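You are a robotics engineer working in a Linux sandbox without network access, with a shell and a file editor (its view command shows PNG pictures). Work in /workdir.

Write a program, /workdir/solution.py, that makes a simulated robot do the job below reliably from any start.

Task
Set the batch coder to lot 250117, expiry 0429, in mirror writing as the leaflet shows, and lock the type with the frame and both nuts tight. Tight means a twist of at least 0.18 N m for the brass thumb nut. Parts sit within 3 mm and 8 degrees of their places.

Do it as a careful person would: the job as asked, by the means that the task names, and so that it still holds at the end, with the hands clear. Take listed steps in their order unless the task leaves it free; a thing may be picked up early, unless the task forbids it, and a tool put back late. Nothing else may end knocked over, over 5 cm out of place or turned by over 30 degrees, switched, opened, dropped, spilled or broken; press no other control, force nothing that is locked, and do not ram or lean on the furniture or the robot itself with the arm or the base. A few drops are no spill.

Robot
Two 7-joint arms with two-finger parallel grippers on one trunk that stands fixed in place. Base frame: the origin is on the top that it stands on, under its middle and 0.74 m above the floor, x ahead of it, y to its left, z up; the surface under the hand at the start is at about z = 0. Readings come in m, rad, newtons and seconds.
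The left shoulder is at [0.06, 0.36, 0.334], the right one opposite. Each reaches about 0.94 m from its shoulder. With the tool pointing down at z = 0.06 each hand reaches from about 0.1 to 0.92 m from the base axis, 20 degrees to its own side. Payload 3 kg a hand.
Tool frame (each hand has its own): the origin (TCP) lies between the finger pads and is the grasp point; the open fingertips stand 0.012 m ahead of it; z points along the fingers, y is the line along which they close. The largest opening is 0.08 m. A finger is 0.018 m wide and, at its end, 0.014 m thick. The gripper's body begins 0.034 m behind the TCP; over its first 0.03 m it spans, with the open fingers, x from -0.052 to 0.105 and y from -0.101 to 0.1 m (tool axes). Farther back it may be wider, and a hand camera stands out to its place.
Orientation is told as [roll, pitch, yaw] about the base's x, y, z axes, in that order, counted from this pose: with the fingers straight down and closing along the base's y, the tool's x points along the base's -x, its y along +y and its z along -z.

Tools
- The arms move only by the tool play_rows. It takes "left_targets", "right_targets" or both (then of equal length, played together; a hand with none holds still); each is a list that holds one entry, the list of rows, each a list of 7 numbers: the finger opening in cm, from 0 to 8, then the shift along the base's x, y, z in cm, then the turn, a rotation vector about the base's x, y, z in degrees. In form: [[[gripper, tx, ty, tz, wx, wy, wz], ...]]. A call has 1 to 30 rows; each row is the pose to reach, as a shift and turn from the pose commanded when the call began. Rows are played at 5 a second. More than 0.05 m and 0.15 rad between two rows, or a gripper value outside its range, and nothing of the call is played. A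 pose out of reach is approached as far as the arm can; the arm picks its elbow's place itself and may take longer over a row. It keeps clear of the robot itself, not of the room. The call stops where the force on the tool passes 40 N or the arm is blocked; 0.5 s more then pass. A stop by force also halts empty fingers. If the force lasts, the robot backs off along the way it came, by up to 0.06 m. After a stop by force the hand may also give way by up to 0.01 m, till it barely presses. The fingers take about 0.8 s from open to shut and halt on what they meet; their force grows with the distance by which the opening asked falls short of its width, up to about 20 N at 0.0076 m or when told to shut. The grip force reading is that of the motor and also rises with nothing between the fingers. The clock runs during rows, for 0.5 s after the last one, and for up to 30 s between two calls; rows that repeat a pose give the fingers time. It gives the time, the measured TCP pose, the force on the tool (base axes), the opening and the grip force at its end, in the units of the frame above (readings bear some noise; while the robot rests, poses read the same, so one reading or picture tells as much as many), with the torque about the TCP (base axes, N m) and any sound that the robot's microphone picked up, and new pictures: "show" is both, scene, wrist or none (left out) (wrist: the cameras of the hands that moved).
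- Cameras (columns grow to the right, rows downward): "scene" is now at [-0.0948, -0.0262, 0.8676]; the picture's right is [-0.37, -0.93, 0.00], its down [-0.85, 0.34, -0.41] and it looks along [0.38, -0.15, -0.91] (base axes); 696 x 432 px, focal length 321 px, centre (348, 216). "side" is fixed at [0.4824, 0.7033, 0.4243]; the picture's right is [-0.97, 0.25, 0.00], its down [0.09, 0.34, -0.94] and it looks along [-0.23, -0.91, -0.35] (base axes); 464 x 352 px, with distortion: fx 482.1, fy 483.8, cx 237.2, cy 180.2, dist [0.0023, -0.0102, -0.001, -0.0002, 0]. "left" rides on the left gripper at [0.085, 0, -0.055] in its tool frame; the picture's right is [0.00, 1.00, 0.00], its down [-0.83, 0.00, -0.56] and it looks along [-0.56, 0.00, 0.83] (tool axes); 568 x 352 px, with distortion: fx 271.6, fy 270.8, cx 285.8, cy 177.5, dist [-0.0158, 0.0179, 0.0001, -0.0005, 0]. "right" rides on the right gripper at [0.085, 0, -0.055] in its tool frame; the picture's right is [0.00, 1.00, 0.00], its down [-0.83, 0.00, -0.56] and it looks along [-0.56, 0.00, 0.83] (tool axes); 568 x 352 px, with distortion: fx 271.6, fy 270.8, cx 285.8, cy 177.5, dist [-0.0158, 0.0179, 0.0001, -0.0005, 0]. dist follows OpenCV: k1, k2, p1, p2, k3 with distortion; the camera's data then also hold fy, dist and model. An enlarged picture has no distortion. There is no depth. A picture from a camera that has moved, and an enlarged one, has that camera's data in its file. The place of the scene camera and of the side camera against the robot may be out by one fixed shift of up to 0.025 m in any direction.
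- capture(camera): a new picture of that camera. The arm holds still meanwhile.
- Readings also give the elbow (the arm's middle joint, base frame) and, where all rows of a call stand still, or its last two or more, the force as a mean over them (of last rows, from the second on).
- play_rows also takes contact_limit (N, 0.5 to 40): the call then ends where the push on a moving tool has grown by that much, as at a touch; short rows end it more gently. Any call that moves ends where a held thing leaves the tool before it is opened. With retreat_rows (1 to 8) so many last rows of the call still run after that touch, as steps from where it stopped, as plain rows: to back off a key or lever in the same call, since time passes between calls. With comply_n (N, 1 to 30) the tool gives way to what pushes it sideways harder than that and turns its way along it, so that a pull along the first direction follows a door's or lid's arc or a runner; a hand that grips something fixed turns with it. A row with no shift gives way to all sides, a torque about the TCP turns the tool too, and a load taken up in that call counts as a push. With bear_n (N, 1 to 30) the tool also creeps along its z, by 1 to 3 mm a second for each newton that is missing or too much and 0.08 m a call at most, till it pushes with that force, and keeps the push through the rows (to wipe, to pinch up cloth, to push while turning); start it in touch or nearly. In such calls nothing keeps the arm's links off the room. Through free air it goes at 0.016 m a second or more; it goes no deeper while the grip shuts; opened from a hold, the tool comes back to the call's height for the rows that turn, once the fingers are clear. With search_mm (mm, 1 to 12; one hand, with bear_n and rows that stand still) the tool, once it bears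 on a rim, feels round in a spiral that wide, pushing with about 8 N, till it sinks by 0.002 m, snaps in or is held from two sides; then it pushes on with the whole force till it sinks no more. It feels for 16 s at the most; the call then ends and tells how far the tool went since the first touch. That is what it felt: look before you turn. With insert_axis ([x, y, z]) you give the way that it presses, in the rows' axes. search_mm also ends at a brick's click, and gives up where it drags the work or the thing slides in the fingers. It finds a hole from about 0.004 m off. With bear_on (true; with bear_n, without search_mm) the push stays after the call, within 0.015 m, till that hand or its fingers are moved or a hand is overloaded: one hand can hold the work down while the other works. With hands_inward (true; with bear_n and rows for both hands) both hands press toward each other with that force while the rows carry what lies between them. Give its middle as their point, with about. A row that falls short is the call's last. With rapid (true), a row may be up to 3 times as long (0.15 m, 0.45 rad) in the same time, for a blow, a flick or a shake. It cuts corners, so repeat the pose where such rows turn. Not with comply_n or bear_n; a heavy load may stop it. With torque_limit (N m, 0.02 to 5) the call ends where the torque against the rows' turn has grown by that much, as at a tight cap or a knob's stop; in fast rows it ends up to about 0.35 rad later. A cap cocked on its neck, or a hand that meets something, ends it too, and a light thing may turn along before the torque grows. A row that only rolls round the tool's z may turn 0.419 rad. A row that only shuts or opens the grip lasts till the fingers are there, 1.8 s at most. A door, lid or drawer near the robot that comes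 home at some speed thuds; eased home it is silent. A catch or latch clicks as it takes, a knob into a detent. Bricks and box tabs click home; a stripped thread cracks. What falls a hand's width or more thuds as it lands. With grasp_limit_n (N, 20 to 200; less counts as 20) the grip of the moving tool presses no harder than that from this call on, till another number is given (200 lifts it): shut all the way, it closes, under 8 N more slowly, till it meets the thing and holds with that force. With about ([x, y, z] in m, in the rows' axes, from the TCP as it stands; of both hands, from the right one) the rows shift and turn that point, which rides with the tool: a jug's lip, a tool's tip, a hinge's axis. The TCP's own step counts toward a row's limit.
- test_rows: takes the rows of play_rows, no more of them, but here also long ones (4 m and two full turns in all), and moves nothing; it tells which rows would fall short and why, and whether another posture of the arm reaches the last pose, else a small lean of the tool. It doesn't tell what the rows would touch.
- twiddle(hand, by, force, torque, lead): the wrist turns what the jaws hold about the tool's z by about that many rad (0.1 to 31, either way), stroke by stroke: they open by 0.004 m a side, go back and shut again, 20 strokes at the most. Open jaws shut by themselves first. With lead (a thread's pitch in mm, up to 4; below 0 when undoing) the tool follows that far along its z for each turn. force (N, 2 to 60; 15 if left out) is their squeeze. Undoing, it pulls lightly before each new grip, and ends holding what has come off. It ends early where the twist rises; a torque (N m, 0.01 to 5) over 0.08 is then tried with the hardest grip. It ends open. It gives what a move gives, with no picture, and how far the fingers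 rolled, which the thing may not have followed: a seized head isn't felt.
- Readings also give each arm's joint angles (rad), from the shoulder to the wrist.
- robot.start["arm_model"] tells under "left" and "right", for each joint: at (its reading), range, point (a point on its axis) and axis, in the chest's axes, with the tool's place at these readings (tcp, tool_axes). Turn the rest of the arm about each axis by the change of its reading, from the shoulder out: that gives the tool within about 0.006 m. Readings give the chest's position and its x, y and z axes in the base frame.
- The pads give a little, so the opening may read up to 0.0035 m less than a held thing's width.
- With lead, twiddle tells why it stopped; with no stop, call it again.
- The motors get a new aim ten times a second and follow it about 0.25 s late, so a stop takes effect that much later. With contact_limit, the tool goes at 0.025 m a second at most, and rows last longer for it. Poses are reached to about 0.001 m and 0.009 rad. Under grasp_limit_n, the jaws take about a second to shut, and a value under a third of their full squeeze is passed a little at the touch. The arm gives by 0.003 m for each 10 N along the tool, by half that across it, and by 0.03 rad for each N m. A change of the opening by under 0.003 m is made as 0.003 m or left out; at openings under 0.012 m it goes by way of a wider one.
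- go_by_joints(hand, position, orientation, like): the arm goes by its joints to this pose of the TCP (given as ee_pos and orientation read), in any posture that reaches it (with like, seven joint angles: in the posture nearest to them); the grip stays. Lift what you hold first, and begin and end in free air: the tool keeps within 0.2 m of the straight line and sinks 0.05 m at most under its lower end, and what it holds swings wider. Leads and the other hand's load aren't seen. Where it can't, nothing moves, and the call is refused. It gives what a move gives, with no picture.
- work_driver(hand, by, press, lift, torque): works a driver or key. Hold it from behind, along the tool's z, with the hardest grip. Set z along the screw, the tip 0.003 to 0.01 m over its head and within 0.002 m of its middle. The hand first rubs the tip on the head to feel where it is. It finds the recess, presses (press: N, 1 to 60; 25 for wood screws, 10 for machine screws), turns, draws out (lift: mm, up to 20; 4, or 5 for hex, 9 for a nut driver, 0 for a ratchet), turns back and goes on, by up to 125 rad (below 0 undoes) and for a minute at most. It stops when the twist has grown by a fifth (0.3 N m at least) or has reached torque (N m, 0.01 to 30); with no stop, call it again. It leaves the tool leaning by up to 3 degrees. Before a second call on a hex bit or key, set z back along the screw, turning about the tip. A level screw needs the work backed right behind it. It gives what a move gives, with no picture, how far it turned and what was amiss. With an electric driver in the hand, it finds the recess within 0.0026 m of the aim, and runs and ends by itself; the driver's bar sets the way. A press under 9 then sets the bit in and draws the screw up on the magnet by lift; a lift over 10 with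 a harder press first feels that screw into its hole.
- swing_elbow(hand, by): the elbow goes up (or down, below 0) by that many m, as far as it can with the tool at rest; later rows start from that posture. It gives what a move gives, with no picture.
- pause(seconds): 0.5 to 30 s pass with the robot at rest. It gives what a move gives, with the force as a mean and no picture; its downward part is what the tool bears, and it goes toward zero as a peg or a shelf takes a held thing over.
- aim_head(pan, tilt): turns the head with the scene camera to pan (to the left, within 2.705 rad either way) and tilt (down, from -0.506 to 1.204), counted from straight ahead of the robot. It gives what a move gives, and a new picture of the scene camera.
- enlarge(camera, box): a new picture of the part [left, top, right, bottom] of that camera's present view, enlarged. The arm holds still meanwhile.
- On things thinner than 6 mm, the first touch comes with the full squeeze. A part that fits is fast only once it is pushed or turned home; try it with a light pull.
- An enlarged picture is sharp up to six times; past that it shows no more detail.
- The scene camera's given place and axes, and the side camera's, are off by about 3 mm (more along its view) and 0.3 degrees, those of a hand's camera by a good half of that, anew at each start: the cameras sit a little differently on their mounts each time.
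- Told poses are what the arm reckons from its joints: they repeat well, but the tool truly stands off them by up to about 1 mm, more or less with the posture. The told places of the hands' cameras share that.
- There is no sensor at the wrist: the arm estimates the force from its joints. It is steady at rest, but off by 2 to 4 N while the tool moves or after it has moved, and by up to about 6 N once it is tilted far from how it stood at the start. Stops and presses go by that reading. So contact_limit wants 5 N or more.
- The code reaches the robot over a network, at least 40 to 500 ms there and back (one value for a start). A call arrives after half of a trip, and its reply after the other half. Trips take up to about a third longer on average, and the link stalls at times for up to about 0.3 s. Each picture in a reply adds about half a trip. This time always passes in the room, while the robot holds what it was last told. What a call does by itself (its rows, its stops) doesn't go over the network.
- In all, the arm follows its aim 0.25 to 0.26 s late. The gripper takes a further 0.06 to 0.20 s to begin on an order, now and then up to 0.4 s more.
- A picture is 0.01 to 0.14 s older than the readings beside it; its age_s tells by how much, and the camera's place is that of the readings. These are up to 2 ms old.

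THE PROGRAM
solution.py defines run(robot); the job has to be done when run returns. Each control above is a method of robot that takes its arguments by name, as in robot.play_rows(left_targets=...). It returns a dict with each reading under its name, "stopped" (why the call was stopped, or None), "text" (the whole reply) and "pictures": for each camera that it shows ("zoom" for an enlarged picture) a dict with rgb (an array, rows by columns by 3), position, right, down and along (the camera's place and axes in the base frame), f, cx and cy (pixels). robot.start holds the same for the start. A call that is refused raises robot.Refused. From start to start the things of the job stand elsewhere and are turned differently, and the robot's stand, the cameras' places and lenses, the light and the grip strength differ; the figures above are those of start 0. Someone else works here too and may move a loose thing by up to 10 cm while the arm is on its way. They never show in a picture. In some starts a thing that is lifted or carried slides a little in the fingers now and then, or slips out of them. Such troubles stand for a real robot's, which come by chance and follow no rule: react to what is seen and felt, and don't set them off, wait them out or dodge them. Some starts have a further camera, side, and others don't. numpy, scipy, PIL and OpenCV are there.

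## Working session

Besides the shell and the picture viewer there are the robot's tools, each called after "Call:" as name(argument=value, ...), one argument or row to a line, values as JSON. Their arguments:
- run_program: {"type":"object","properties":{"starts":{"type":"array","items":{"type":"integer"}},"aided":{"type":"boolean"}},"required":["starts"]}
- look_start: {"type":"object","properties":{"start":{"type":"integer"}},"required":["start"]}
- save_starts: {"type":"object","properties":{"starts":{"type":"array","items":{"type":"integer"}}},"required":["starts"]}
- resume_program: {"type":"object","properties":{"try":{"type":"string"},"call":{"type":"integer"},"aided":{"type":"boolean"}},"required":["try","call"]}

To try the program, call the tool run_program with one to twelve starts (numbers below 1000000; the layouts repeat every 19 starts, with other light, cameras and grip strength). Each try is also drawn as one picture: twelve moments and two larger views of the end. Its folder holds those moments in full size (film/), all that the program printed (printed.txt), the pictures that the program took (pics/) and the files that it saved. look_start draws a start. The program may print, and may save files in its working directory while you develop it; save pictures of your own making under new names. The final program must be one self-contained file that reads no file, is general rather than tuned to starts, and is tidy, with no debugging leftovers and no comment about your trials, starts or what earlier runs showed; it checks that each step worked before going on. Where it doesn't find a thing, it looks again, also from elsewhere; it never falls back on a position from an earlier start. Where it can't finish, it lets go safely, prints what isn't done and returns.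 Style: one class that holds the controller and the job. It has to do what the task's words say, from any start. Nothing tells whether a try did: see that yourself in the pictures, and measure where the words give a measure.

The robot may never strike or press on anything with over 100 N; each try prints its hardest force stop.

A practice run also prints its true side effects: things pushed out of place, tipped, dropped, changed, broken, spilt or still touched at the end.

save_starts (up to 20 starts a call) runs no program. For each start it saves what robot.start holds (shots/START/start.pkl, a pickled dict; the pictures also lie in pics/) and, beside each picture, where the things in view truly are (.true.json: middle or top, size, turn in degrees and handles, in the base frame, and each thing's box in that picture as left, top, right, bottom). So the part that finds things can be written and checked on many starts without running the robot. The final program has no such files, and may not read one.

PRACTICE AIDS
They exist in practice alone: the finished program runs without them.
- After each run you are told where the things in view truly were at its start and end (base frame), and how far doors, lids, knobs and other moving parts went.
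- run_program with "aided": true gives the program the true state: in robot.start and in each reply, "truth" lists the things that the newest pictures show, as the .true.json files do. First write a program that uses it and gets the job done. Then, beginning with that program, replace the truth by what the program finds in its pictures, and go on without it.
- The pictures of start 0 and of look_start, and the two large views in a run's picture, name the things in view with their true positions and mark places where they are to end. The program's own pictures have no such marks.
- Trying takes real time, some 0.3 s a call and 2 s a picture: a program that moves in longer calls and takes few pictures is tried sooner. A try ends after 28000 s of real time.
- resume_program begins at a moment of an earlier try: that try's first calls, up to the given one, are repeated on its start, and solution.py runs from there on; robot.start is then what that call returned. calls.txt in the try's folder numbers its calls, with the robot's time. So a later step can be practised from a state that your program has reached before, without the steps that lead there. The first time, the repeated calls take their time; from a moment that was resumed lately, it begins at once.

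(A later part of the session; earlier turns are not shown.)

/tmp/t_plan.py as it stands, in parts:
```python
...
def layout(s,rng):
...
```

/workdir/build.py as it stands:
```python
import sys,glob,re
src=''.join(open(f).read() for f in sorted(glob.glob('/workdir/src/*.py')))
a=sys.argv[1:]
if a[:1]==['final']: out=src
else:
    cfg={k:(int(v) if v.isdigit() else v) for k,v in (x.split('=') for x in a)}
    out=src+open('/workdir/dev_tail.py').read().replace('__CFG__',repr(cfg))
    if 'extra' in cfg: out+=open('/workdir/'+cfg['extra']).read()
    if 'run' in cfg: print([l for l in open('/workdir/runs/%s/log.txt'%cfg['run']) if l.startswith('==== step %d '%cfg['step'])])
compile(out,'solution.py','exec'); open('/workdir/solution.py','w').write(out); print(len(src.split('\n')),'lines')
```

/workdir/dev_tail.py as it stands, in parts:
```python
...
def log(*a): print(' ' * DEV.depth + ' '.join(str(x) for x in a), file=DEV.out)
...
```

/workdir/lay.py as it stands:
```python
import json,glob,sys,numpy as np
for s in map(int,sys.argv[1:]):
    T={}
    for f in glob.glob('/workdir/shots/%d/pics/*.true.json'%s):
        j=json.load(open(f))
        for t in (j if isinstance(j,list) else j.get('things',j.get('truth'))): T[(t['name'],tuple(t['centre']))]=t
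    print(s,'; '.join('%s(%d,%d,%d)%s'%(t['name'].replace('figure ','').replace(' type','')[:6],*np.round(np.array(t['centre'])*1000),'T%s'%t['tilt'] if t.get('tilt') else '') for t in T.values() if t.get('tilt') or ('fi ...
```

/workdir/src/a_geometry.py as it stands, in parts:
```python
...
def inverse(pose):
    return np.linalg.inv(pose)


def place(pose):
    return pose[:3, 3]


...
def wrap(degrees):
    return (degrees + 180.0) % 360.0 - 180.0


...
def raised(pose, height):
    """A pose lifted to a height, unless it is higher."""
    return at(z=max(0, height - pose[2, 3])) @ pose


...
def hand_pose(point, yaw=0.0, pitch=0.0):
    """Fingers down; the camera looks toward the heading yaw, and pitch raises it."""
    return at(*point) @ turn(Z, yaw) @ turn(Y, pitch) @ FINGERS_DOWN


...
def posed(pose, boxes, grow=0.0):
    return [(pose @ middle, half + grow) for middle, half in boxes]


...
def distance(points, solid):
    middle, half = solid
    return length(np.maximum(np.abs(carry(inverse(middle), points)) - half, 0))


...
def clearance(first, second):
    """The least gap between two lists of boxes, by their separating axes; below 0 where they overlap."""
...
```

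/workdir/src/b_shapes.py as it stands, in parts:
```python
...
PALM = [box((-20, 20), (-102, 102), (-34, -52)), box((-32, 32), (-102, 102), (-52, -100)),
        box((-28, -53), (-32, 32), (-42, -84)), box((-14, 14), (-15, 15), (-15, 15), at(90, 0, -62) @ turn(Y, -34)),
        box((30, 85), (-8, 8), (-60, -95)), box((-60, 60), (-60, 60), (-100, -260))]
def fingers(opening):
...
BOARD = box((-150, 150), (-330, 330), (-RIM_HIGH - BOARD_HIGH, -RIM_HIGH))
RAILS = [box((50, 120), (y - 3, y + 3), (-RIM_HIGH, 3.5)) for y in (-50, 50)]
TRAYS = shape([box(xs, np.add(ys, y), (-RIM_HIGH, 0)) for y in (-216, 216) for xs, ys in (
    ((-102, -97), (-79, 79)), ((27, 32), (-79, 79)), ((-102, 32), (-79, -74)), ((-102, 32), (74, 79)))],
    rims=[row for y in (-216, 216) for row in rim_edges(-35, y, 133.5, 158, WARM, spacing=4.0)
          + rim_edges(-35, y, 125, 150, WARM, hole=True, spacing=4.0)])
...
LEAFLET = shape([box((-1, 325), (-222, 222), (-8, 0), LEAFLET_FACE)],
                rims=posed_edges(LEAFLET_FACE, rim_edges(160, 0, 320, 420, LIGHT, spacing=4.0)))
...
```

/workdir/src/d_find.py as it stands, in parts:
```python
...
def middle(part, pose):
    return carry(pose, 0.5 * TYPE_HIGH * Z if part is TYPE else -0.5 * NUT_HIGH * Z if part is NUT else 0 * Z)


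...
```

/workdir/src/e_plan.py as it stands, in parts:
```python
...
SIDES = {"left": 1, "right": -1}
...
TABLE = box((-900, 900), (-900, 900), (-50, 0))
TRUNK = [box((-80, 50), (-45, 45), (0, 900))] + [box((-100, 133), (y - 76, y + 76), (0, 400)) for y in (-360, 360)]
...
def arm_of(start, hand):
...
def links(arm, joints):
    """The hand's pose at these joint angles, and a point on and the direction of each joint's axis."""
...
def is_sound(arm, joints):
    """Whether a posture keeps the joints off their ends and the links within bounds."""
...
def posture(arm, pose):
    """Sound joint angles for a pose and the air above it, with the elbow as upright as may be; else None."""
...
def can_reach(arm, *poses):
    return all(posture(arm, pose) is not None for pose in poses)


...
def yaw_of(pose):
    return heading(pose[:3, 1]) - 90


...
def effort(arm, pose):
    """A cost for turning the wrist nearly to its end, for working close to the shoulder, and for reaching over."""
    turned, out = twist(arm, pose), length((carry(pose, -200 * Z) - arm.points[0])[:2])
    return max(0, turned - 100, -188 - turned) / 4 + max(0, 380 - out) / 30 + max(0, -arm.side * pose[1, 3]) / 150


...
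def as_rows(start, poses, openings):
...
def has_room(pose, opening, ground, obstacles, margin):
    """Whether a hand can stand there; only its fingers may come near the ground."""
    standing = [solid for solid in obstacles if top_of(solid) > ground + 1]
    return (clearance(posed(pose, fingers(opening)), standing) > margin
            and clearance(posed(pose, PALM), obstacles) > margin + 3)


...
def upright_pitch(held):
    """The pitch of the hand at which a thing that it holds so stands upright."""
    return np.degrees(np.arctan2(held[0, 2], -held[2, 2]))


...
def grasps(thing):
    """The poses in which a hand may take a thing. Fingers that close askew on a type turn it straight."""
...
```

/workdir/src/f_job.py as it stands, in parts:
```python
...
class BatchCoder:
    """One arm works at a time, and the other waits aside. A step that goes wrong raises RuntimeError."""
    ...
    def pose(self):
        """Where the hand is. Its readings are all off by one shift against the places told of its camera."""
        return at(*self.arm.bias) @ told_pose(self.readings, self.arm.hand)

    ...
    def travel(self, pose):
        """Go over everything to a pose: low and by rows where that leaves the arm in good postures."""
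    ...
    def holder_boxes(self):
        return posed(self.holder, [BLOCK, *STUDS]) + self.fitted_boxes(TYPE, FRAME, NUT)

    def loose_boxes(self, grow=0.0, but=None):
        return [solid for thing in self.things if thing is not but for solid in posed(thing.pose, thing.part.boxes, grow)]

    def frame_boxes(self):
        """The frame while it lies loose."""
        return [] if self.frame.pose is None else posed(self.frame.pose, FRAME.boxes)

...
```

```bash
cd /workdir && cat runs/027_start9/printed.txt | head -30; grep -n "====\|refused\|!\|\.test" runs/027_start9/log.txt | cut -c1-260 | head -80
```

```text
Trouble with type 1: no way is free
Trouble with type 1: no way is free
Trouble with type 1: no way is free
Trouble with type 1: no way is free
Trouble with type 1: no way is free
Trouble with type 1: no way is free
Trouble with type 4: no way is free
Trouble with type 4: no way is free
Trouble with type 9: no way is free
Trouble with type 9: no way is free
Trouble with type 9: no way is free
Trouble with type 9: no way is free
Trouble with type 9: no way is free
Trouble with type 9: no way is free
1:==== step 1 bench after call 0 cpu 0 14:29:28
90:==== step 2 type 1 after call 76 cpu 6 14:31:09
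106: .refused go_by_joints it found no way there; nothing moved
107: ! RuntimeError('no way is free')
139: ! RuntimeError('no way is free')
171: ! RuntimeError('no way is free')
203: ! RuntimeError('no way is free')
235: ! RuntimeError('no way is free')
267: ! RuntimeError('no way is free')
268:==== step 3 type 4 after call 264 cpu 19 14:35:57
300: .refused go_by_joints it found no way there; nothing moved
301: ! RuntimeError('no way is free')
337: .test left hand would fall short: row 7, 8 (row 7: the arm would meet the robot's body; short by 0.011 m and 0.035 rad; no clear posture reaches the last pose from here; it doe
339: .refused go_by_joints it found no way there; nothing moved
340: ! RuntimeError('no way is free')
434:==== step 4 type 9 after call 412 cpu 29 14:40:13
449: ! RuntimeError('no way is free')
483: .refused go_by_joints it found no way there; nothing moved
484: ! RuntimeError('no way is free')
526: .test left hand would fall short: row 12, 13 (row 12: the arm would meet the robot's body; short by 0.012 m and 0.105 rad; no clear posture reaches the last pose from here; it 
527: ! RuntimeError('no way is free')
561: .test left hand would fall short: row 12, 13 (row 12: the arm would meet the robot's body; short by 0.011 m and 0.105 rad; no clear posture reaches the last pose from here; it 
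562: ! RuntimeError('no way is free')
602: .test left hand would fall short: row 12, 13 (row 12: the arm would meet the robot's body; short by 0.01 m and 0.087 rad; no clear posture reaches the last pose from here; it d
603: ! RuntimeError('no way is free')
643: .test left hand would fall short: row 12, 13 (row 12: the arm would meet the robot's body; short by 0.013 m and 0.105 rad; no clear posture reaches the last pose from here; it 
644: ! RuntimeError('no way is free')
645:==== step 5 clear after call 635 cpu 49 14:45:07
```

```bash
cd /workdir && python3 /tmp/t_plan.py; python3 lay.py 0 1 2 3 6 8 9 10 16 17
```

```text
0 1.2s move wide side(188,-282) l p-19 c17.6; fit frame(435,-70) r p0 c6.8
1 1.9s fit upright(351,388) r p0 c6.8; move wide side(464,102) l p-19 c13.7; move wide side(463,235) l p-20 c14.5; move upright(177,357) r p-20 c12.6; move wide side(287,-269) l p0 c10.1
   strokes -69 [(np.float64(8.9), 'r', 80), (np.float64(1.8), 'r', 260)]
2 0.7s move wide side(161,67) r p0 c6.5
3 0.5s move upright(395,137) l p0 c5.5; move upright(122,54) r p-20 c7.8
4 0.5s move upright(211,295) r p0 c8.1; move upright(491,-5) l p0 c5.5
5 0.5s move upright(227,-224) l p0 c7.0
   unreachable stop left 470 350
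   unreachable stop left 380 360
6 1.1s move wide side(514,67) l p-19 c14.1; move upright(206,278) r p-20 c9.3; move upright(219,-176) l p0 c6.7
7 0.5s fit upright(223,156) r p0 c6.1; move upright(211,325) r p-20 c9.6
   strokes -69 [(np.float64(1.6), 'l', 80), (np.float64(9.9), 'r', 80), (np.float64(1.7), 'r', 260)]
8 0.8s move upright(490,-94) r p0 c6.1; move wide side(264,-279) l p0 c7.4
9 1.1s move upright(498,-5) l p20 c6.9; move rrow side(516,-169) r p-19 c12.7; move wide side(187,-335) l p-20 c9.1
   unreachable stop left 470 350
   unreachable stop left 380 360
10 0.6s move wide side(169,185) r p0 c7.4; move upright(217,-304) l p0 c7.5
11 0.4s move upright(490,191) l p0 c5.5
12 0.4s 
13 0.4s move upright(212,314) r p-19 c9.5; fit upright(227,354) r p0 c7.8; move upright(230,-191) l p0 c6.8
   strokes -69 [(np.float64(2.1), 'l', 80), (np.float64(2.1), 'r', 260)]
14 0.4s move upright(483,-168) r p0 c6.1
15 0.4s 
16 0.6s move upright(405,44) l p0 c5.5; move upright(217,-380) l p0 c9.4; tilt wide side(183,-191) l p39 c6.4
17 0.6s move upright(243,355) r p0 c8.5; move upright(167,244) r p-20 c9.0; move rrow side(109,72) r p20 c7.9
18 0.5s 
0 one(183,104,7)T90; nine(188,-282,7)T90
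1 zero(464,102,7)T90; one(463,235,7)T90; five(287,-269,7)T90
2 two(278,434,7)T90; seven(140,-187,13); nine(161,67,7)T90
3 one(122,54,13)
6 zero(514,67,7)T90
8 one(175,156,10)T98; seven(264,-279,7)T90
9 one(290,231,7)T90; four(516,-169,10)T98; nine(187,-335,7)T90; brass (368,62,14)T7
10 two(169,185,7)T90
16 one(99,135,13); nine(183,-191,7)T90
17 nine(109,72,10)T98; brass (316,202,14)T6
```

```bash
cd /workdir && cat > /tmp/t9.py <<'E'
import sys; sys.argv=sys.argv[:1]
exec(open('/tmp/t_plan.py').read().split("if __name__")[0])
job=layout(9,None)
print(place(job.board))
obst=lambda but:([TABLE]+job.arms['left'].bounds+posed(job.board,[BOARD,*RAILS,*TRAYS.boxes])+posed(job.leaflet,LEAFLET.boxes,1.5)+job.holder_boxes()+job.loose_boxes(but=but)+(job.frame_boxes() if but is not job.frame else []))
t=[t for t in job.things if abs(middle(t.part,t.pose)[1]+335)<3][0]
print(t.pose, t.ground)
for g in grasps(t):
    if has_room(g.pose,g.opening,t.ground,obst(t),g.margin) and g.margin==3:
        print(g.use, place(g.pose), round(yaw_of(g.pose))%360, round(upright_pitch(inverse(g.pose))), '%.1f'%g.cost, [(can_reach(a,g.pose), round(effort(a,g.pose),1)) for a in job.arms.values()])
a=job.arms['right']; print(a.span, a.points, a.rest)
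E
python3 /tmp/t9.py | cut -c1-200 | awk 'NR<8 || NR%3==0' | head -70
```

```text
[ 350.  -120.    12.5]
[[   0.      0.05   -1.    199.48]
 [  -0.02   -1.     -0.05 -334.37]
 [  -1.      0.02   -0.      6.67]
 [   0.      0.      0.      1.  ]] 0
move [ 182.06 -335.25   14.8 ] 183 -20 1.3 [(True, np.float64(2.2)), (False, np.float64(6.3))]
move [ 182.04 -335.64   14.8 ] 172 -20 2.7 [(True, np.float64(2.2)), (False, np.float64(6.3))]
move [ 182.03 -335.56   17.8 ] 172 -20 5.7 [(True, np.float64(2.2)), (False, np.float64(6.3))]
[[-2.77  2.77]
 [ 0.19  2.95]
 [-3.56  1.99]] [[  60.24 -359.98  334.  ]
 [  92.54 -360.66  659.  ]
 [ 552.95 -373.18  427.9 ]] [-0.03 -0.16  0.    2.26  0.    1.04 -0.03]
```

View /workdir/shots/9/pics/000_scene.png

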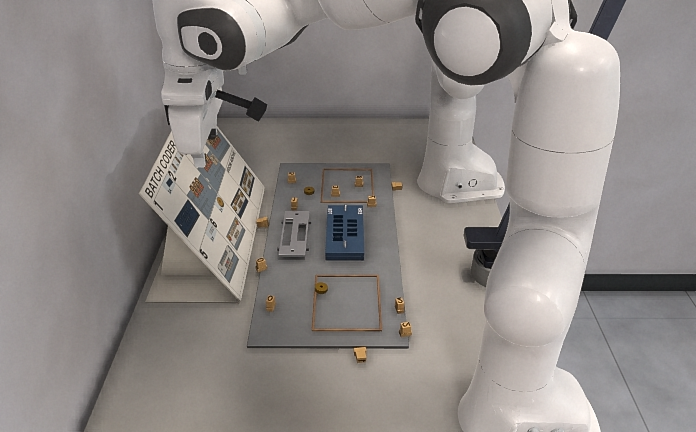

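```bash
cd /workdir && cat > x3.py <<'E'
def run_(self):
    rng=np.random.default_rng(1); out=[]
    def park(): self.travel(hand_pose((380, 360 * self.arm.side, 700)))
    for arm in (self.other,self.arm):
        arm.bounds=TRUNK
    for arm in (self.other,self.arm):
        if arm is not self.arm:
            park(); self.arm,self.other=self.other,self.arm; self.aim=self.pose()
        self.travel(hand_pose((400,100*arm.side,200)))
        n=0; t0=time.time()
        while n<450 and time.time()-t0<240:
            p=hand_pose((rng.uniform(90,270),rng.uniform(-470,470),15),rng.uniform(0,360),rng.choice([-30,-20,0,20,40,46]))
            arm.bounds=[]; q=posture(arm,p); arm.bounds=TRUNK
            if q is None: continue
            c=clearance(posed(p,PALM+fingers(35)),TRUNK)
            if c<-35 or (c>=29 and is_sound(arm,q) and rng.random()<0.9): continue
            up=raised(p,145)
            rows=as_rows(self.aim,[up,p],35)
            try: txt=self.robot.r.test_rows(**{f'{arm.hand}_targets':[rows]})['text']
            except self.robot.Refused as e: txt='REF '+str(e)
            out.append((arm.hand,p,q,txt)); n+=1
        log(arm.hand,n,time.time()-t0)
    pickle.dump(out,open('oracle.pkl','wb'))
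BatchCoder.run=run_
E
python3 build.py extra=x3.py
```

```text
1544 lines
```

Call:
run_program(
  starts=[9],
)

```text
start 9: the program ran to its end; ended at 157 s after 742 calls; force stops 0; side effects: none; picture: runs/028_start9/film.png
truly, at the start (base frame, m): blue type holder middle [0.32, -0.12, 0.029], turned -90.0 degrees; figure zero type middle [0.465, 0.111, 0.021], turned -10.0 degrees; figure zero type middle [0.498, -0.005, 0.021], turned -60.0 degrees; figure one type middle [0.444, -0.233, 0.021], turned -5.0 degrees; figure one type middle [0.29, 0.231, 0.007], turned -144.0 degrees; figure two type middle [0.212, 0.116, 0.021], turned 13.0 degrees; figure two type middle [0.205, 0.18, 0.021], turned -76.0 degrees; figure four type middle [0.516, -0.169, 0.01], turned -88.0 degrees; figure five type middle [0.46, -0.352, 0.021], turned -84.0 degrees; figure seven type middle [0.255, -0.244, 0.021], turned 95.0 degrees; figure nine type middle [0.187, -0.335, 0.007], turned -1.0 degrees; locking frame middle [0.435, -0.12, 0.019], turned -90.0 degrees; brass thumb nut middle [0.368, 0.062, 0.014], turned 115.0 degrees; brass thumb nut middle [0.412, -0.3, 0.014], turned -166.0 degrees; coder leaflet middle [0.625, -0.12, 0.133], turned -90.0 degrees; figure three type middle [0.345, -0.289, 0.021], turned -88.0 degrees
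truly, at the end (base frame, m): blue type holder middle [0.32, -0.12, 0.029], turned -90.0 degrees; figure zero type middle [0.465, 0.111, 0.021], turned -10.0 degrees; figure zero type middle [0.498, -0.005, 0.021], turned -60.0 degrees; figure one type middle [0.444, -0.233, 0.021], turned -5.0 degrees; figure one type middle [0.29, 0.231, 0.007], turned -144.0 degrees; figure two type middle [0.212, 0.116, 0.021], turned 13.0 degrees; figure two type middle [0.205, 0.18, 0.021], turned -76.0 degrees; figure four type middle [0.516, -0.169, 0.01], turned -88.0 degrees; figure five type middle [0.46, -0.352, 0.021], turned -84.0 degrees; figure seven type middle [0.255, -0.244, 0.021], turned 95.0 degrees; figure nine type middle [0.187, -0.335, 0.007], turned -1.0 degrees; locking frame middle [0.435, -0.12, 0.019], turned -90.0 degrees; brass thumb nut middle [0.368, 0.062, 0.014], turned 115.0 degrees; brass thumb nut middle [0.412, -0.3, 0.014], turned -166.0 degrees; coder work board middle [0.35, -0.12, 0.008], turned -90.0 degrees; coder leaflet middle [0.625, -0.12, 0.133], turned -90.0 degrees
```

```bash
cd /workdir && cat runs/028_start9/log.txt | cut -c1-220 | tail -20; cat > /tmp/o1.py <<'E'
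import sys; sys.path.insert(0,'/workdir')
from devlib import *
import re,collections
O=pickle.load(open('/workdir/runs/028_start9/oracle.pkl','rb'))
c=collections.Counter(re.sub(r'[-\d.]+','#',o[3]) for o in O)
for k,v in c.most_common(22): print(v,k)
E
python3 /tmp/o1.py
```

```text
.2 3.4 l 13  [379.1 360.3 699.4] [0.  0.  0.1] F [-0.1, -0.2, -0.2] Tz -0.08 w 80.1 0.0 q3 -0.2 q7 6   
.4 6.2 r 10  [400.5 -99.8 201. ] [-0.1  0.1  0. ] F [1.2, 0.7, -0.2] Tz 0.0 w 80.1 0.1 q3 0.4 q7 33   
right 381 240.26418566703796
.6 81.9 r 15  [ 380.4 -360.2  701. ] [0.1 0.  0.1] F [0.3, 0.8, -0.6] Tz 0.0 w 80.1 0.1 q3 -0.1 q7 2   
.8 85.7 l 15  [399.2 100.1 199.4] [0.1 0.  0. ] F [-0.3, 1.4, -0.8] Tz 0.05 w 80.1 0.0 q3 0.2 q7 35   
left 353 240.00750303268433
373 every row is in reach
50 left hand would fall short: row #, # (row #: the arm would meet the robot's body; short by # m and # rad; another posture of the arm reaches the last pose)
46 right hand would fall short: row #, # (row #: the arm would meet the robot's body; short by # m and # rad; another posture of the arm reaches the last pose)
44 right hand would fall short: row # (row #: the arm would meet the robot's body; short by # m and # rad; no clear posture reaches the last pose from here; it does with the tool turned by [#, #, #] rad about the base axes)
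30 left hand would fall short: row # (row #: the arm would meet the robot's body; short by # m and # rad; no clear posture reaches the last pose from here; it does with the tool turned by [#, #, #] rad about the base axes)
25 left hand would fall short: row #, # (row #: the arm would meet the robot's body; short by # m and # rad; no clear posture reaches the last pose from here; it does with the tool turned by [#, #, #] rad about the base axes)
24 right hand would fall short: row #, # (row #: the arm would meet the robot's body; short by # m and # rad; no clear posture reaches the last pose from here; it does with the tool turned by [#, #, #] rad about the base axes)
20 left hand would fall short: row #, # (row #: the arm would meet the other arm; short by # m and # rad; no clear posture reaches the last pose from here)
18 right hand would fall short: row #, # (row #: the arm would meet the other arm; short by # m and # rad; no clear posture reaches the last pose from here)
17 left hand would fall short: row #, # (row #: the arm would meet the other arm; short by # m and # rad; no clear posture reaches the last pose from here; it does with the tool turned by [#, #, #] rad about the base axes)
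15 right hand would fall short: row #, # (row #: the arm would meet the robot's body; short by # m and # rad; no clear posture reaches the last pose from here)
14 right hand would fall short: row #, # (row #: the arm would meet the other arm; short by # m and # rad; no clear posture reaches the last pose from here; it does with the tool turned by [#, #, #] rad about the base axes)
9 right hand would fall short: row # (row #: the arm would meet the robot's body; short by # m and # rad; another posture of the arm reaches the last pose)
8 left hand would fall short: row #, # (row #: the arm would meet the other arm; short by # m and # rad; another posture of the arm reaches the last pose)
8 left hand would fall short: row #, # (row #: the arm would meet the robot's body; short by # m and # rad; no clear posture reaches the last pose from here)
7 right hand would fall short: row #, # (row #: the arm would meet the other arm; short by # m and # rad; another posture of the arm reaches the last pose)
6 left hand would fall short: row # (row #: the arm would meet the robot's body; short by # m and # rad; another posture of the arm reaches the last pose)
5 right hand would fall short: row #, # (row #: joint # at its end (# is at the shoulder); short by # m and # rad; another posture of the arm reaches the last pose)
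4 left hand would fall short: row #, # (row #: joint # at its end (# is at the shoulder); short by # m and # rad; another posture of the arm reaches the last pose)
3 right hand would fall short: row # (row #: the arm would meet the robot's body; short by # m and # rad; no clear posture reaches the last pose from here)
2 right hand would fall short: row #, # (row #: joint # at its end (# is at the shoulder); short by # m and # rad; no clear posture reaches the last pose from here; it does with the tool turned by [#, #, #] rad about the base axes)
1 right hand would fall short: row # (row #: joint # at its end (# is at the shoulder); short by # m and # rad; another posture of the arm reaches the last pose)
```

```bash
cd /workdir && cat > /tmp/o2.py <<'E'
import sys; sys.path.insert(0,'/workdir')
from devlib import *
O=pickle.load(open('/workdir/runs/028_start9/oracle.pkl','rb'))
st=pickle.load(open('/workdir/shots/9/start.pkl','rb')); A={h:arm_of(st,h) for h in SIDES}
rows=[]
for h,p,q,t in O:
    lab=0 if 'every' in t else 1 if 'another' in t else 2
    c=clearance(posed(p,PALM+fingers(35)),TRUNK[1:]); c0=clearance(posed(p,PALM+fingers(35)),TRUNK[:1])
    _, (_, _, upper, elbow, wrist, _, flange), axes = links(A[h], q)
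    spots = [upper, flange, (elbow + wrist) / 2, elbow + 55 * axes[3], elbow - 55 * axes[3], wrist + 72 * A[h].side * axes[5], wrist - 20 * A[h].side * axes[5]]
    d=min(distance(spots,s).min() for s in TRUNK)
    own=p[1,3]*A[h].side>0
    rows.append((lab,c,c0,d,own,'other arm' in t,h,p,t))
for own in (True,False):
  print('own' if own else 'cross')
  for lo,hi in ((-40,-20),(-20,-10),(-10,0),(0,10),(10,20),(20,29),(29,999)):
    print('hand clr %d..%d'%(lo,hi),' | '.join('d%d: %s'%(a,[sum(1 for r in rows if r[4]==own and lo<=min(r[1],r[2])<hi and a<=r[3]<b and r[0]==k) for k in range(3)]) for a,b in ((0,30),(30,58),(58,80),(80,999))))
print('fail though clear')
for r in rows:
    if r[0]==2 and min(r[1],r[2])>3 and r[3]>58: print(r[6],place(r[7]).round(),round(wrap(yaw_of(r[7]))),round(upright_pitch(inverse(r[7]))),'%.0f %.0f %.0f'%r[1:4],r[8][28:110])
E
python3 /tmp/o2.py | cut -c1-170 | head -80
```

```text
own
hand clr -40..-20 d0: [0, 0, 0] | d30: [3, 0, 4] | d58: [5, 2, 2] | d80: [4, 3, 2]
hand clr -20..-10 d0: [0, 0, 0] | d30: [3, 1, 1] | d58: [3, 0, 1] | d80: [2, 3, 0]
hand clr -10..0 d0: [1, 0, 0] | d30: [1, 0, 0] | d58: [3, 2, 0] | d80: [2, 1, 0]
hand clr 0..10 d0: [0, 0, 0] | d30: [1, 1, 0] | d58: [3, 2, 0] | d80: [7, 3, 0]
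hand clr 10..20 d0: [0, 0, 0] | d30: [3, 0, 0] | d58: [2, 0, 0] | d80: [14, 4, 0]
hand clr 20..29 d0: [0, 0, 0] | d30: [0, 0, 0] | d58: [1, 0, 0] | d80: [9, 4, 0]
hand clr 29..999 d0: [0, 0, 0] | d30: [2, 0, 0] | d58: [1, 0, 0] | d80: [17, 9, 0]
cross
hand clr -40..-20 d0: [7, 0, 37] | d30: [8, 5, 26] | d58: [1, 1, 5] | d80: [2, 1, 2]
hand clr -20..-10 d0: [5, 1, 21] | d30: [10, 0, 27] | d58: [2, 1, 4] | d80: [0, 0, 2]
hand clr -10..0 d0: [2, 1, 14] | d30: [9, 4, 24] | d58: [6, 2, 8] | d80: [3, 2, 6]
hand clr 0..10 d0: [7, 5, 2] | d30: [19, 7, 15] | d58: [9, 6, 4] | d80: [3, 3, 2]
hand clr 10..20 d0: [6, 2, 2] | d30: [31, 18, 8] | d58: [4, 5, 0] | d80: [8, 3, 4]
hand clr 20..29 d0: [2, 1, 0] | d30: [24, 7, 1] | d58: [15, 10, 0] | d80: [9, 2, 0]
hand clr 29..999 d0: [10, 0, 0] | d30: [47, 7, 0] | d58: [13, 4, 0] | d80: [24, 4, 0]
fail though clear
right [213. 154.  15.] -115 40 30 19 141  row 2 (row 2: the arm would meet the robot's body; short by 0.02 m and 0.0 rad; n
right [119. 184.  15.] -123 20 27 9 61  row 1, 2 (row 1: the arm would meet the robot's body; short by 0.099 m and 0.524 
right [125. 194.  15.] 45 -20 9 14 60  row 2 (row 2: the arm would meet the robot's body; short by 0.099 m and 0.0 rad; 
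left [ 108. -186.   15.] 79 20 16 24 125 row 2 (row 2: the arm would meet the robot's body; short by 0.041 m and 0.0 rad; n
left [ 248. -359.   15.] 67 0 9 30 107 row 1, 2 (row 1: the arm would meet the other arm; short by 0.076 m and 0.192 rad;
left [ 169. -246.   15.] 84 20 14 30 82 row 1, 2 (row 1: the arm would meet the other arm; short by 0.027 m and 0.105 rad;
left [ 264. -116.   15.] 148 40 30 6 90 row 2 (row 2: the arm would meet the robot's body; short by 0.123 m and 0.0 rad; n
left [ 250. -347.   15.] 93 40 12 30 115 row 1, 2 (row 1: the arm would meet the other arm; short by 0.035 m and 0.122 rad;
left [ 136. -177.   15.] -7 0 4 30 59 row 2 (row 2: the arm would meet the robot's body; short by 0.099 m and 0.0 rad; n
```

```bash
cd /workdir && cat >> /tmp/o2.py <<'E'
print('own samples')
for r in sorted(rows,key=lambda r:min(r[1],r[2])):
    if r[4] and min(r[1],r[2])<-5 and r[1]<r[2]: print(r[0],r[6][0],(place(r[7])[:2]-[60,360*SIDES[r[6]]]).round(),round(wrap(yaw_of(r[7]))),round(upright_pitch(inverse(r[7]))),'%.0f %.0f %.0f'%r[1:4])
print('mast')
for r in sorted(rows,key=lambda r:r[2]):
    if r[2]<25 and r[1]>15 and r[3]>58: print(r[0],r[6][0],(place(r[7])[:2]).round(),round(wrap(yaw_of(r[7]))),round(upright_pitch(inverse(r[7]))),'%.0f %.0f %.0f'%r[1:4])
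E
python3 /tmp/o2.py | sed -n '/own samples/,$p' | paste - - | column -t -s$'\t' | head -60
sed -i 's/obst=lambda but:(\[TABLE\]+job.arms\[.left.\].bounds+/obst=lambda but:([TABLE]+/' /tmp/t9.py; python3 /tmp/t9.py | grep "move\|tilt" | cut -c1-130 | head -40
```

```text
tilt [ 176.16 -335.55   14.67] 183 40 0.4 [(False, np.float64(2.2)), (False, np.float64(11.9))]
tilt [ 176.19 -334.81   14.67] 172 40 1.8 [(False, np.float64(2.2)), (False, np.float64(11.2))]
tilt [ 176.27 -336.28   14.67] 194 40 1.8 [(False, np.float64(2.2)), (False, np.float64(12.3))]
move [ 177.96 -335.46   14.8 ] 183 20 1.3 [(False, np.float64(2.2)), (False, np.float64(10.9))]
move [ 177.98 -335.07   14.8 ] 172 20 2.7 [(False, np.float64(2.2)), (False, np.float64(10.6))]
move [ 180.01 -335.35   13.3 ] 183 0 0.0 [(False, np.float64(2.2)), (False, np.float64(8.6))]
move [ 180.01 -335.35   13.3 ] 172 0 1.4 [(False, np.float64(2.2)), (False, np.float64(8.6))]
move [ 182.06 -335.25   14.8 ] 183 -20 1.3 [(True, np.float64(2.2)), (False, np.float64(6.3))]
move [ 182.04 -335.64   14.8 ] 172 -20 2.7 [(True, np.float64(2.2)), (False, np.float64(6.3))]
move [ 182.06 -335.25   14.8 ] 3 20 1.3 [(True, np.float64(2.2)), (False, np.float64(6.3))]
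move [ 182.04 -335.64   14.8 ] 352 20 2.7 [(True, np.float64(2.2)), (False, np.float64(6.3))]
move [ 180.01 -335.35   13.3 ] 3 0 0.0 [(False, np.float64(2.2)), (False, np.float64(8.6))]
move [ 180.01 -335.35   13.3 ] 352 0 1.4 [(False, np.float64(2.2)), (False, np.float64(8.6))]
move [ 177.96 -335.46   14.8 ] 3 -20 1.3 [(False, np.float64(2.2)), (False, np.float64(10.9))]
move [ 177.98 -335.07   14.8 ] 352 -20 2.7 [(False, np.float64(2.2)), (False, np.float64(10.6))]
move [ 182.65 -335.22   14.67] 183 40 4.5 [(False, np.float64(2.2)), (False, np.float64(12.0))]
tilt [ 175.69 -335.49   16.33] 183 46 3.0 [(False, np.float64(2.2)), (False, np.float64(11.6))]
tilt [ 175.73 -334.66   16.33] 172 46 4.4 [(False, np.float64(2.2)), (False, np.float64(10.9))]
tilt [ 175.81 -336.31   16.33] 194 46 4.4 [(False, np.float64(2.2)), (False, np.float64(11.8))]
tilt [ 176.15 -335.47   16.75] 183 40 3.4 [(False, np.float64(2.2)), (False, np.float64(11.9))]
tilt [ 176.18 -334.73   16.75] 172 40 4.8 [(False, np.float64(2.2)), (False, np.float64(11.2))]
tilt [ 176.26 -336.2    16.75] 194 40 4.8 [(False, np.float64(2.2)), (False, np.float64(12.3))]
move [ 177.95 -335.38   17.8 ] 183 20 4.3 [(False, np.float64(2.2)), (False, np.float64(10.9))]
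move [ 177.97 -334.98   17.8 ] 172 20 5.7 [(False, np.float64(2.2)), (False, np.float64(10.6))]
move [ 178.01 -335.76   17.8 ] 194 20 5.7 [(False, np.float64(2.2)), (False, np.float64(10.9))]
move [ 180.   -335.27   18.16] 183 0 3.0 [(False, np.float64(2.2)), (False, np.float64(8.6))]
move [ 180.   -335.27   18.16] 172 0 4.4 [(False, np.float64(2.2)), (False, np.float64(8.6))]
move [ 182.05 -335.17   17.8 ] 183 -20 4.3 [(True, np.float64(2.2)), (False, np.float64(6.3))]
move [ 182.03 -335.56   17.8 ] 172 -20 5.7 [(True, np.float64(2.2)), (False, np.float64(6.3))]
move [ 181.99 -334.78   17.8 ] 194 -20 5.7 [(True, np.float64(2.2)), (False, np.float64(6.2))]
move [ 182.05 -335.17   17.8 ] 3 20 4.3 [(True, np.float64(2.2)), (False, np.float64(6.3))]
move [ 182.03 -335.56   17.8 ] 352 20 5.7 [(True, np.float64(2.2)), (False, np.float64(6.3))]
move [ 181.99 -334.78   17.8 ] 14 20 5.7 [(True, np.float64(2.2)), (False, np.float64(6.2))]
move [ 180.   -335.27   18.16] 3 0 3.0 [(False, np.float64(2.2)), (False, np.float64(8.6))]
move [ 180.   -335.27   18.16] 352 0 4.4 [(False, np.float64(2.2)), (False, np.float64(8.6))]
move [ 177.95 -335.38   17.8 ] 3 -20 4.3 [(False, np.float64(2.2)), (False, np.float64(10.9))]
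move [ 177.97 -334.98   17.8 ] 352 -20 5.7 [(False, np.float64(2.2)), (False, np.float64(10.6))]
move [ 178.01 -335.76   17.8 ] 14 -20 5.7 [(False, np.float64(2.2)), (False, np.float64(10.9))]
move [ 182.18 -335.16   16.33] 183 46 7.9 [(False, np.float64(2.2)), (False, np.float64(11.7))]
move [ 182.22 -334.33   16.33] 172 46 9.3 [(False, np.float64(2.2)), (False, np.float64(11.0))]bash: column: command not found
```

```bash
cd /workdir && python3 /tmp/o2.py | sed -n '/own samples/,$p' | paste - - - | head -40;  python3 /tmp/t9.py | grep "move\|tilt" | awk '{print $(NF-6),$(NF-5)}' | sort | uniq -c | paste - - - - - -
```

```text
own samples	1 r [ 44. 288.] -68 40 -7 23 95	mast
0 l [196. 139.] -129 40 30 -35 101	0 r [134.  99.] 63 -20 30 -34 73	0 r [232.  11.] 177 40 30 -34 99
0 l [157.  83.] -154 20 30 -32 80	1 l [175. -25.] 158 20 30 -32 93	2 l [101.  48.] -60 46 30 -31 83
2 r [  94. -113.] -118 -20 30 -31 71	2 l [  95. -108.] 71 20 30 -31 64	1 l [237.  36.] 168 46 30 -31 94
0 l [199. 112.] -126 46 30 -30 73	1 l [126.  75.] 87 -20 30 -29 67	0 l [128.  53.] -69 0 30 -27 78
1 r [212. -65.] -175 40 30 -26 97	1 r [245. -32.] -171 40 30 -25 121	0 r [131. -44.] 62 0 30 -24 81
0 r [ 149. -184.] 106 46 30 -23 81	1 l [ 129. -141.] 139 20 30 -22 76	1 r [143. -28.] -146 20 30 -22 65
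0 l [237.  84.] -169 40 30 -22 127	2 r [117. -32.] 5 0 30 -22 67	0 l [128.  82.] -107 20 30 -22 68
2 l [133.  47.] 104 0 30 -21 83	0 r [138.  -0.] -19 0 30 -21 62	0 r [121. 219.] -99 40 19 -21 98
0 r [149.  26.] 115 20 30 -20 62	2 l [135. -25.] -96 -20 30 -17 77	0 l [120. 137.] -81 46 30 -17 63
0 l [261.  79.] -164 46 30 -16 117	2 r [211. 163.] -150 40 30 -15 66	1 l [193. -62.] 129 40 30 -15 65
1 r [155. -92.] -64 -20 30 -13 91	0 r [122. -10.] 136 0 30 -13 61	1 l [266.  22.] 180 46 30 -13 108
0 r [ 105. -176.] 92 40 30 -12 74	0 l [143.  54.] -71 0 30 -11 93	1 r [ 109. -139.] -113 -30 30 -11 80
0 r [154.  33.] 113 20 30 -11 66	2 l [136.  72.] 110 -30 30 -11 77	2 l [268. -84.] 161 46 30 -10 87
0 l [148. -95.] -180 20 30 -10 70	0 r [168. 148.] 67 -30 30 -9 114	1 l [187. -68.] 135 20 30 -9 104
0 r [138.  92.] -82 20 30 -8 94	0 l [171. 115.] -112 40 30 -8 72	0 l [108.  19.] -170 0 30 -7 58
2 r [235. 145.] -140 40 30 -7 78	0 l [123.  69.] -54 40 30 -6 100	0 r [150.  52.] 118 0 30 -6 61
2 l [ 217. -178.] 128 40 30 -5 67	1 r [142.  78.] -71 0 30 -5 97	1 l [ 249. -126.] 173 40 30 -5 72
1 l [157.  47.] 83 -30 30 -4 74	0 r [93. -6.] -10 40 30 -4 105	2 r [257.  82.] -168 40 30 -4 90
1 r [150. 145.] -135 20 30 -3 76	0 r [122.   8.] 35 20 30 -3 64	1 l [185.  59.] 139 46 29 -3 62
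0 r [154.  28.] -69 0 30 -3 104	0 l [191.  90.] -119 40 30 -1 79	1 l [131.  99.] 81 -20 30 0 79
1 r [246. -24.] -156 46 30 0 95	1 r [157. 160.] -155 20 27 0 71	1 l [244.  74.] 171 40 30 0 124
0 r [108.  87.] -38 40 30 0 68	0 r [228.  86.] 174 40 30 1 78	0 l [165. -17.] -106 46 30 1 62
1 l [ 232. -162.] 140 40 30 2 72	0 r [ 96. 190.] 58 -20 29 2 60	1 r [162.  29.] -75 -20 30 2 76
0 r [98. 45.] 10 40 30 2 89	1 r [154. -21.] -93 -30 30 2 80	0 l [104. -93.] 34 40 30 3 75
0 r [203. -29.] 141 20 30 3 122	0 r [117. -32.] 169 0 30 3 67	0 r [ 235. -127.] 129 40 30 5 127
0 l [200.  73.] -158 20 30 5 119	0 l [161. -21.] -97 40 30 5 72	2 l [ 264. -116.] 148 40 30 6 90
0 r [ 153. -109.] 85 46 30 6 87	0 r [ 114. -168.] 76 46 30 6 74	0 r [151. -14.] 72 46 30 7 73
1 r [153. -38.] -118 -20 30 7 84	1 l [164.  -2.] 105 0 30 7 77	0 l [ 94. -43.] -30 46 30 7 73
0 l [166. -14.] -100 46 30 7 62	0 r [212.  61.] 161 20 30 8 100	0 l [176.  79.] -116 20 30 8 111
0 l [154. -35.] 18 0 30 8 64	0 r [158. 196.] -101 40 30 9 130	0 r [144. -17.] 49 20 30 9 81
2 r [119. 184.] -123 20 27 9 61	0 l [236.   1.] -145 46 30 10 79	0 l [106. -12.] 30 40 30 10 101
0 l [108.  27.] -12 40 38 11 111	0 l [189. 175.] -108 46 30 11 104	0 r [157. -22.] 46 0 30 11 85
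0 l [164.  53.] -82 20 30 12 90	0 l [ 140. -106.] -173 20 30 12 58	1 l [102. -33.] 134 -30 30 12 69
0 r [127.   3.] -54 40 30 14 83	1 r [ 168. -100.] -88 -30 30 14 95	1 l [202. -83.] 128 20 30 15 105
0 l [116. 181.] -72 46 30 16 88	0 r [103. -21.] 16 46 48 16 102	0 l [169. -65.] -123 0 30 16 77
1 r [182.  52.] -60 -30 30 16 91	0 r [204.  49.] 152 20 30 16 102	0 r [173.  41.] 86 -20 30 16 93
1 r [120. -82.] -149 -30 30 17 89	0 l [ 191. -217.] 108 40 30 17 123	0 l [123.  40.] -37 40 30 17 105
1 l [ 191. -139.] 164 20 30 17 79	0 l [112.  31.] 71 46 17 17 88	0 r [114.   5.] 13 40 33 18 102
0 r [105. -45.] -19 46 30 18 124	1 l [ 171. -150.] 169 20 30 19 73	2 r [213. 154.] -115 40 30 19 141
      1 14 -20	      1 14 20	      2 172 -20	      2 172 0	      2 172 20	      2 172 40
      2 172 46	      3 183 -20	      2 183 0	      3 183 20	      4 183 40	      3 183 46
      1 194 -20	      1 194 20	      2 194 40	      1 194 46	      3 3 -20	      2 3 0
      3 3 20	      2 352 -20	      2 352 0	      2 352 20		
```

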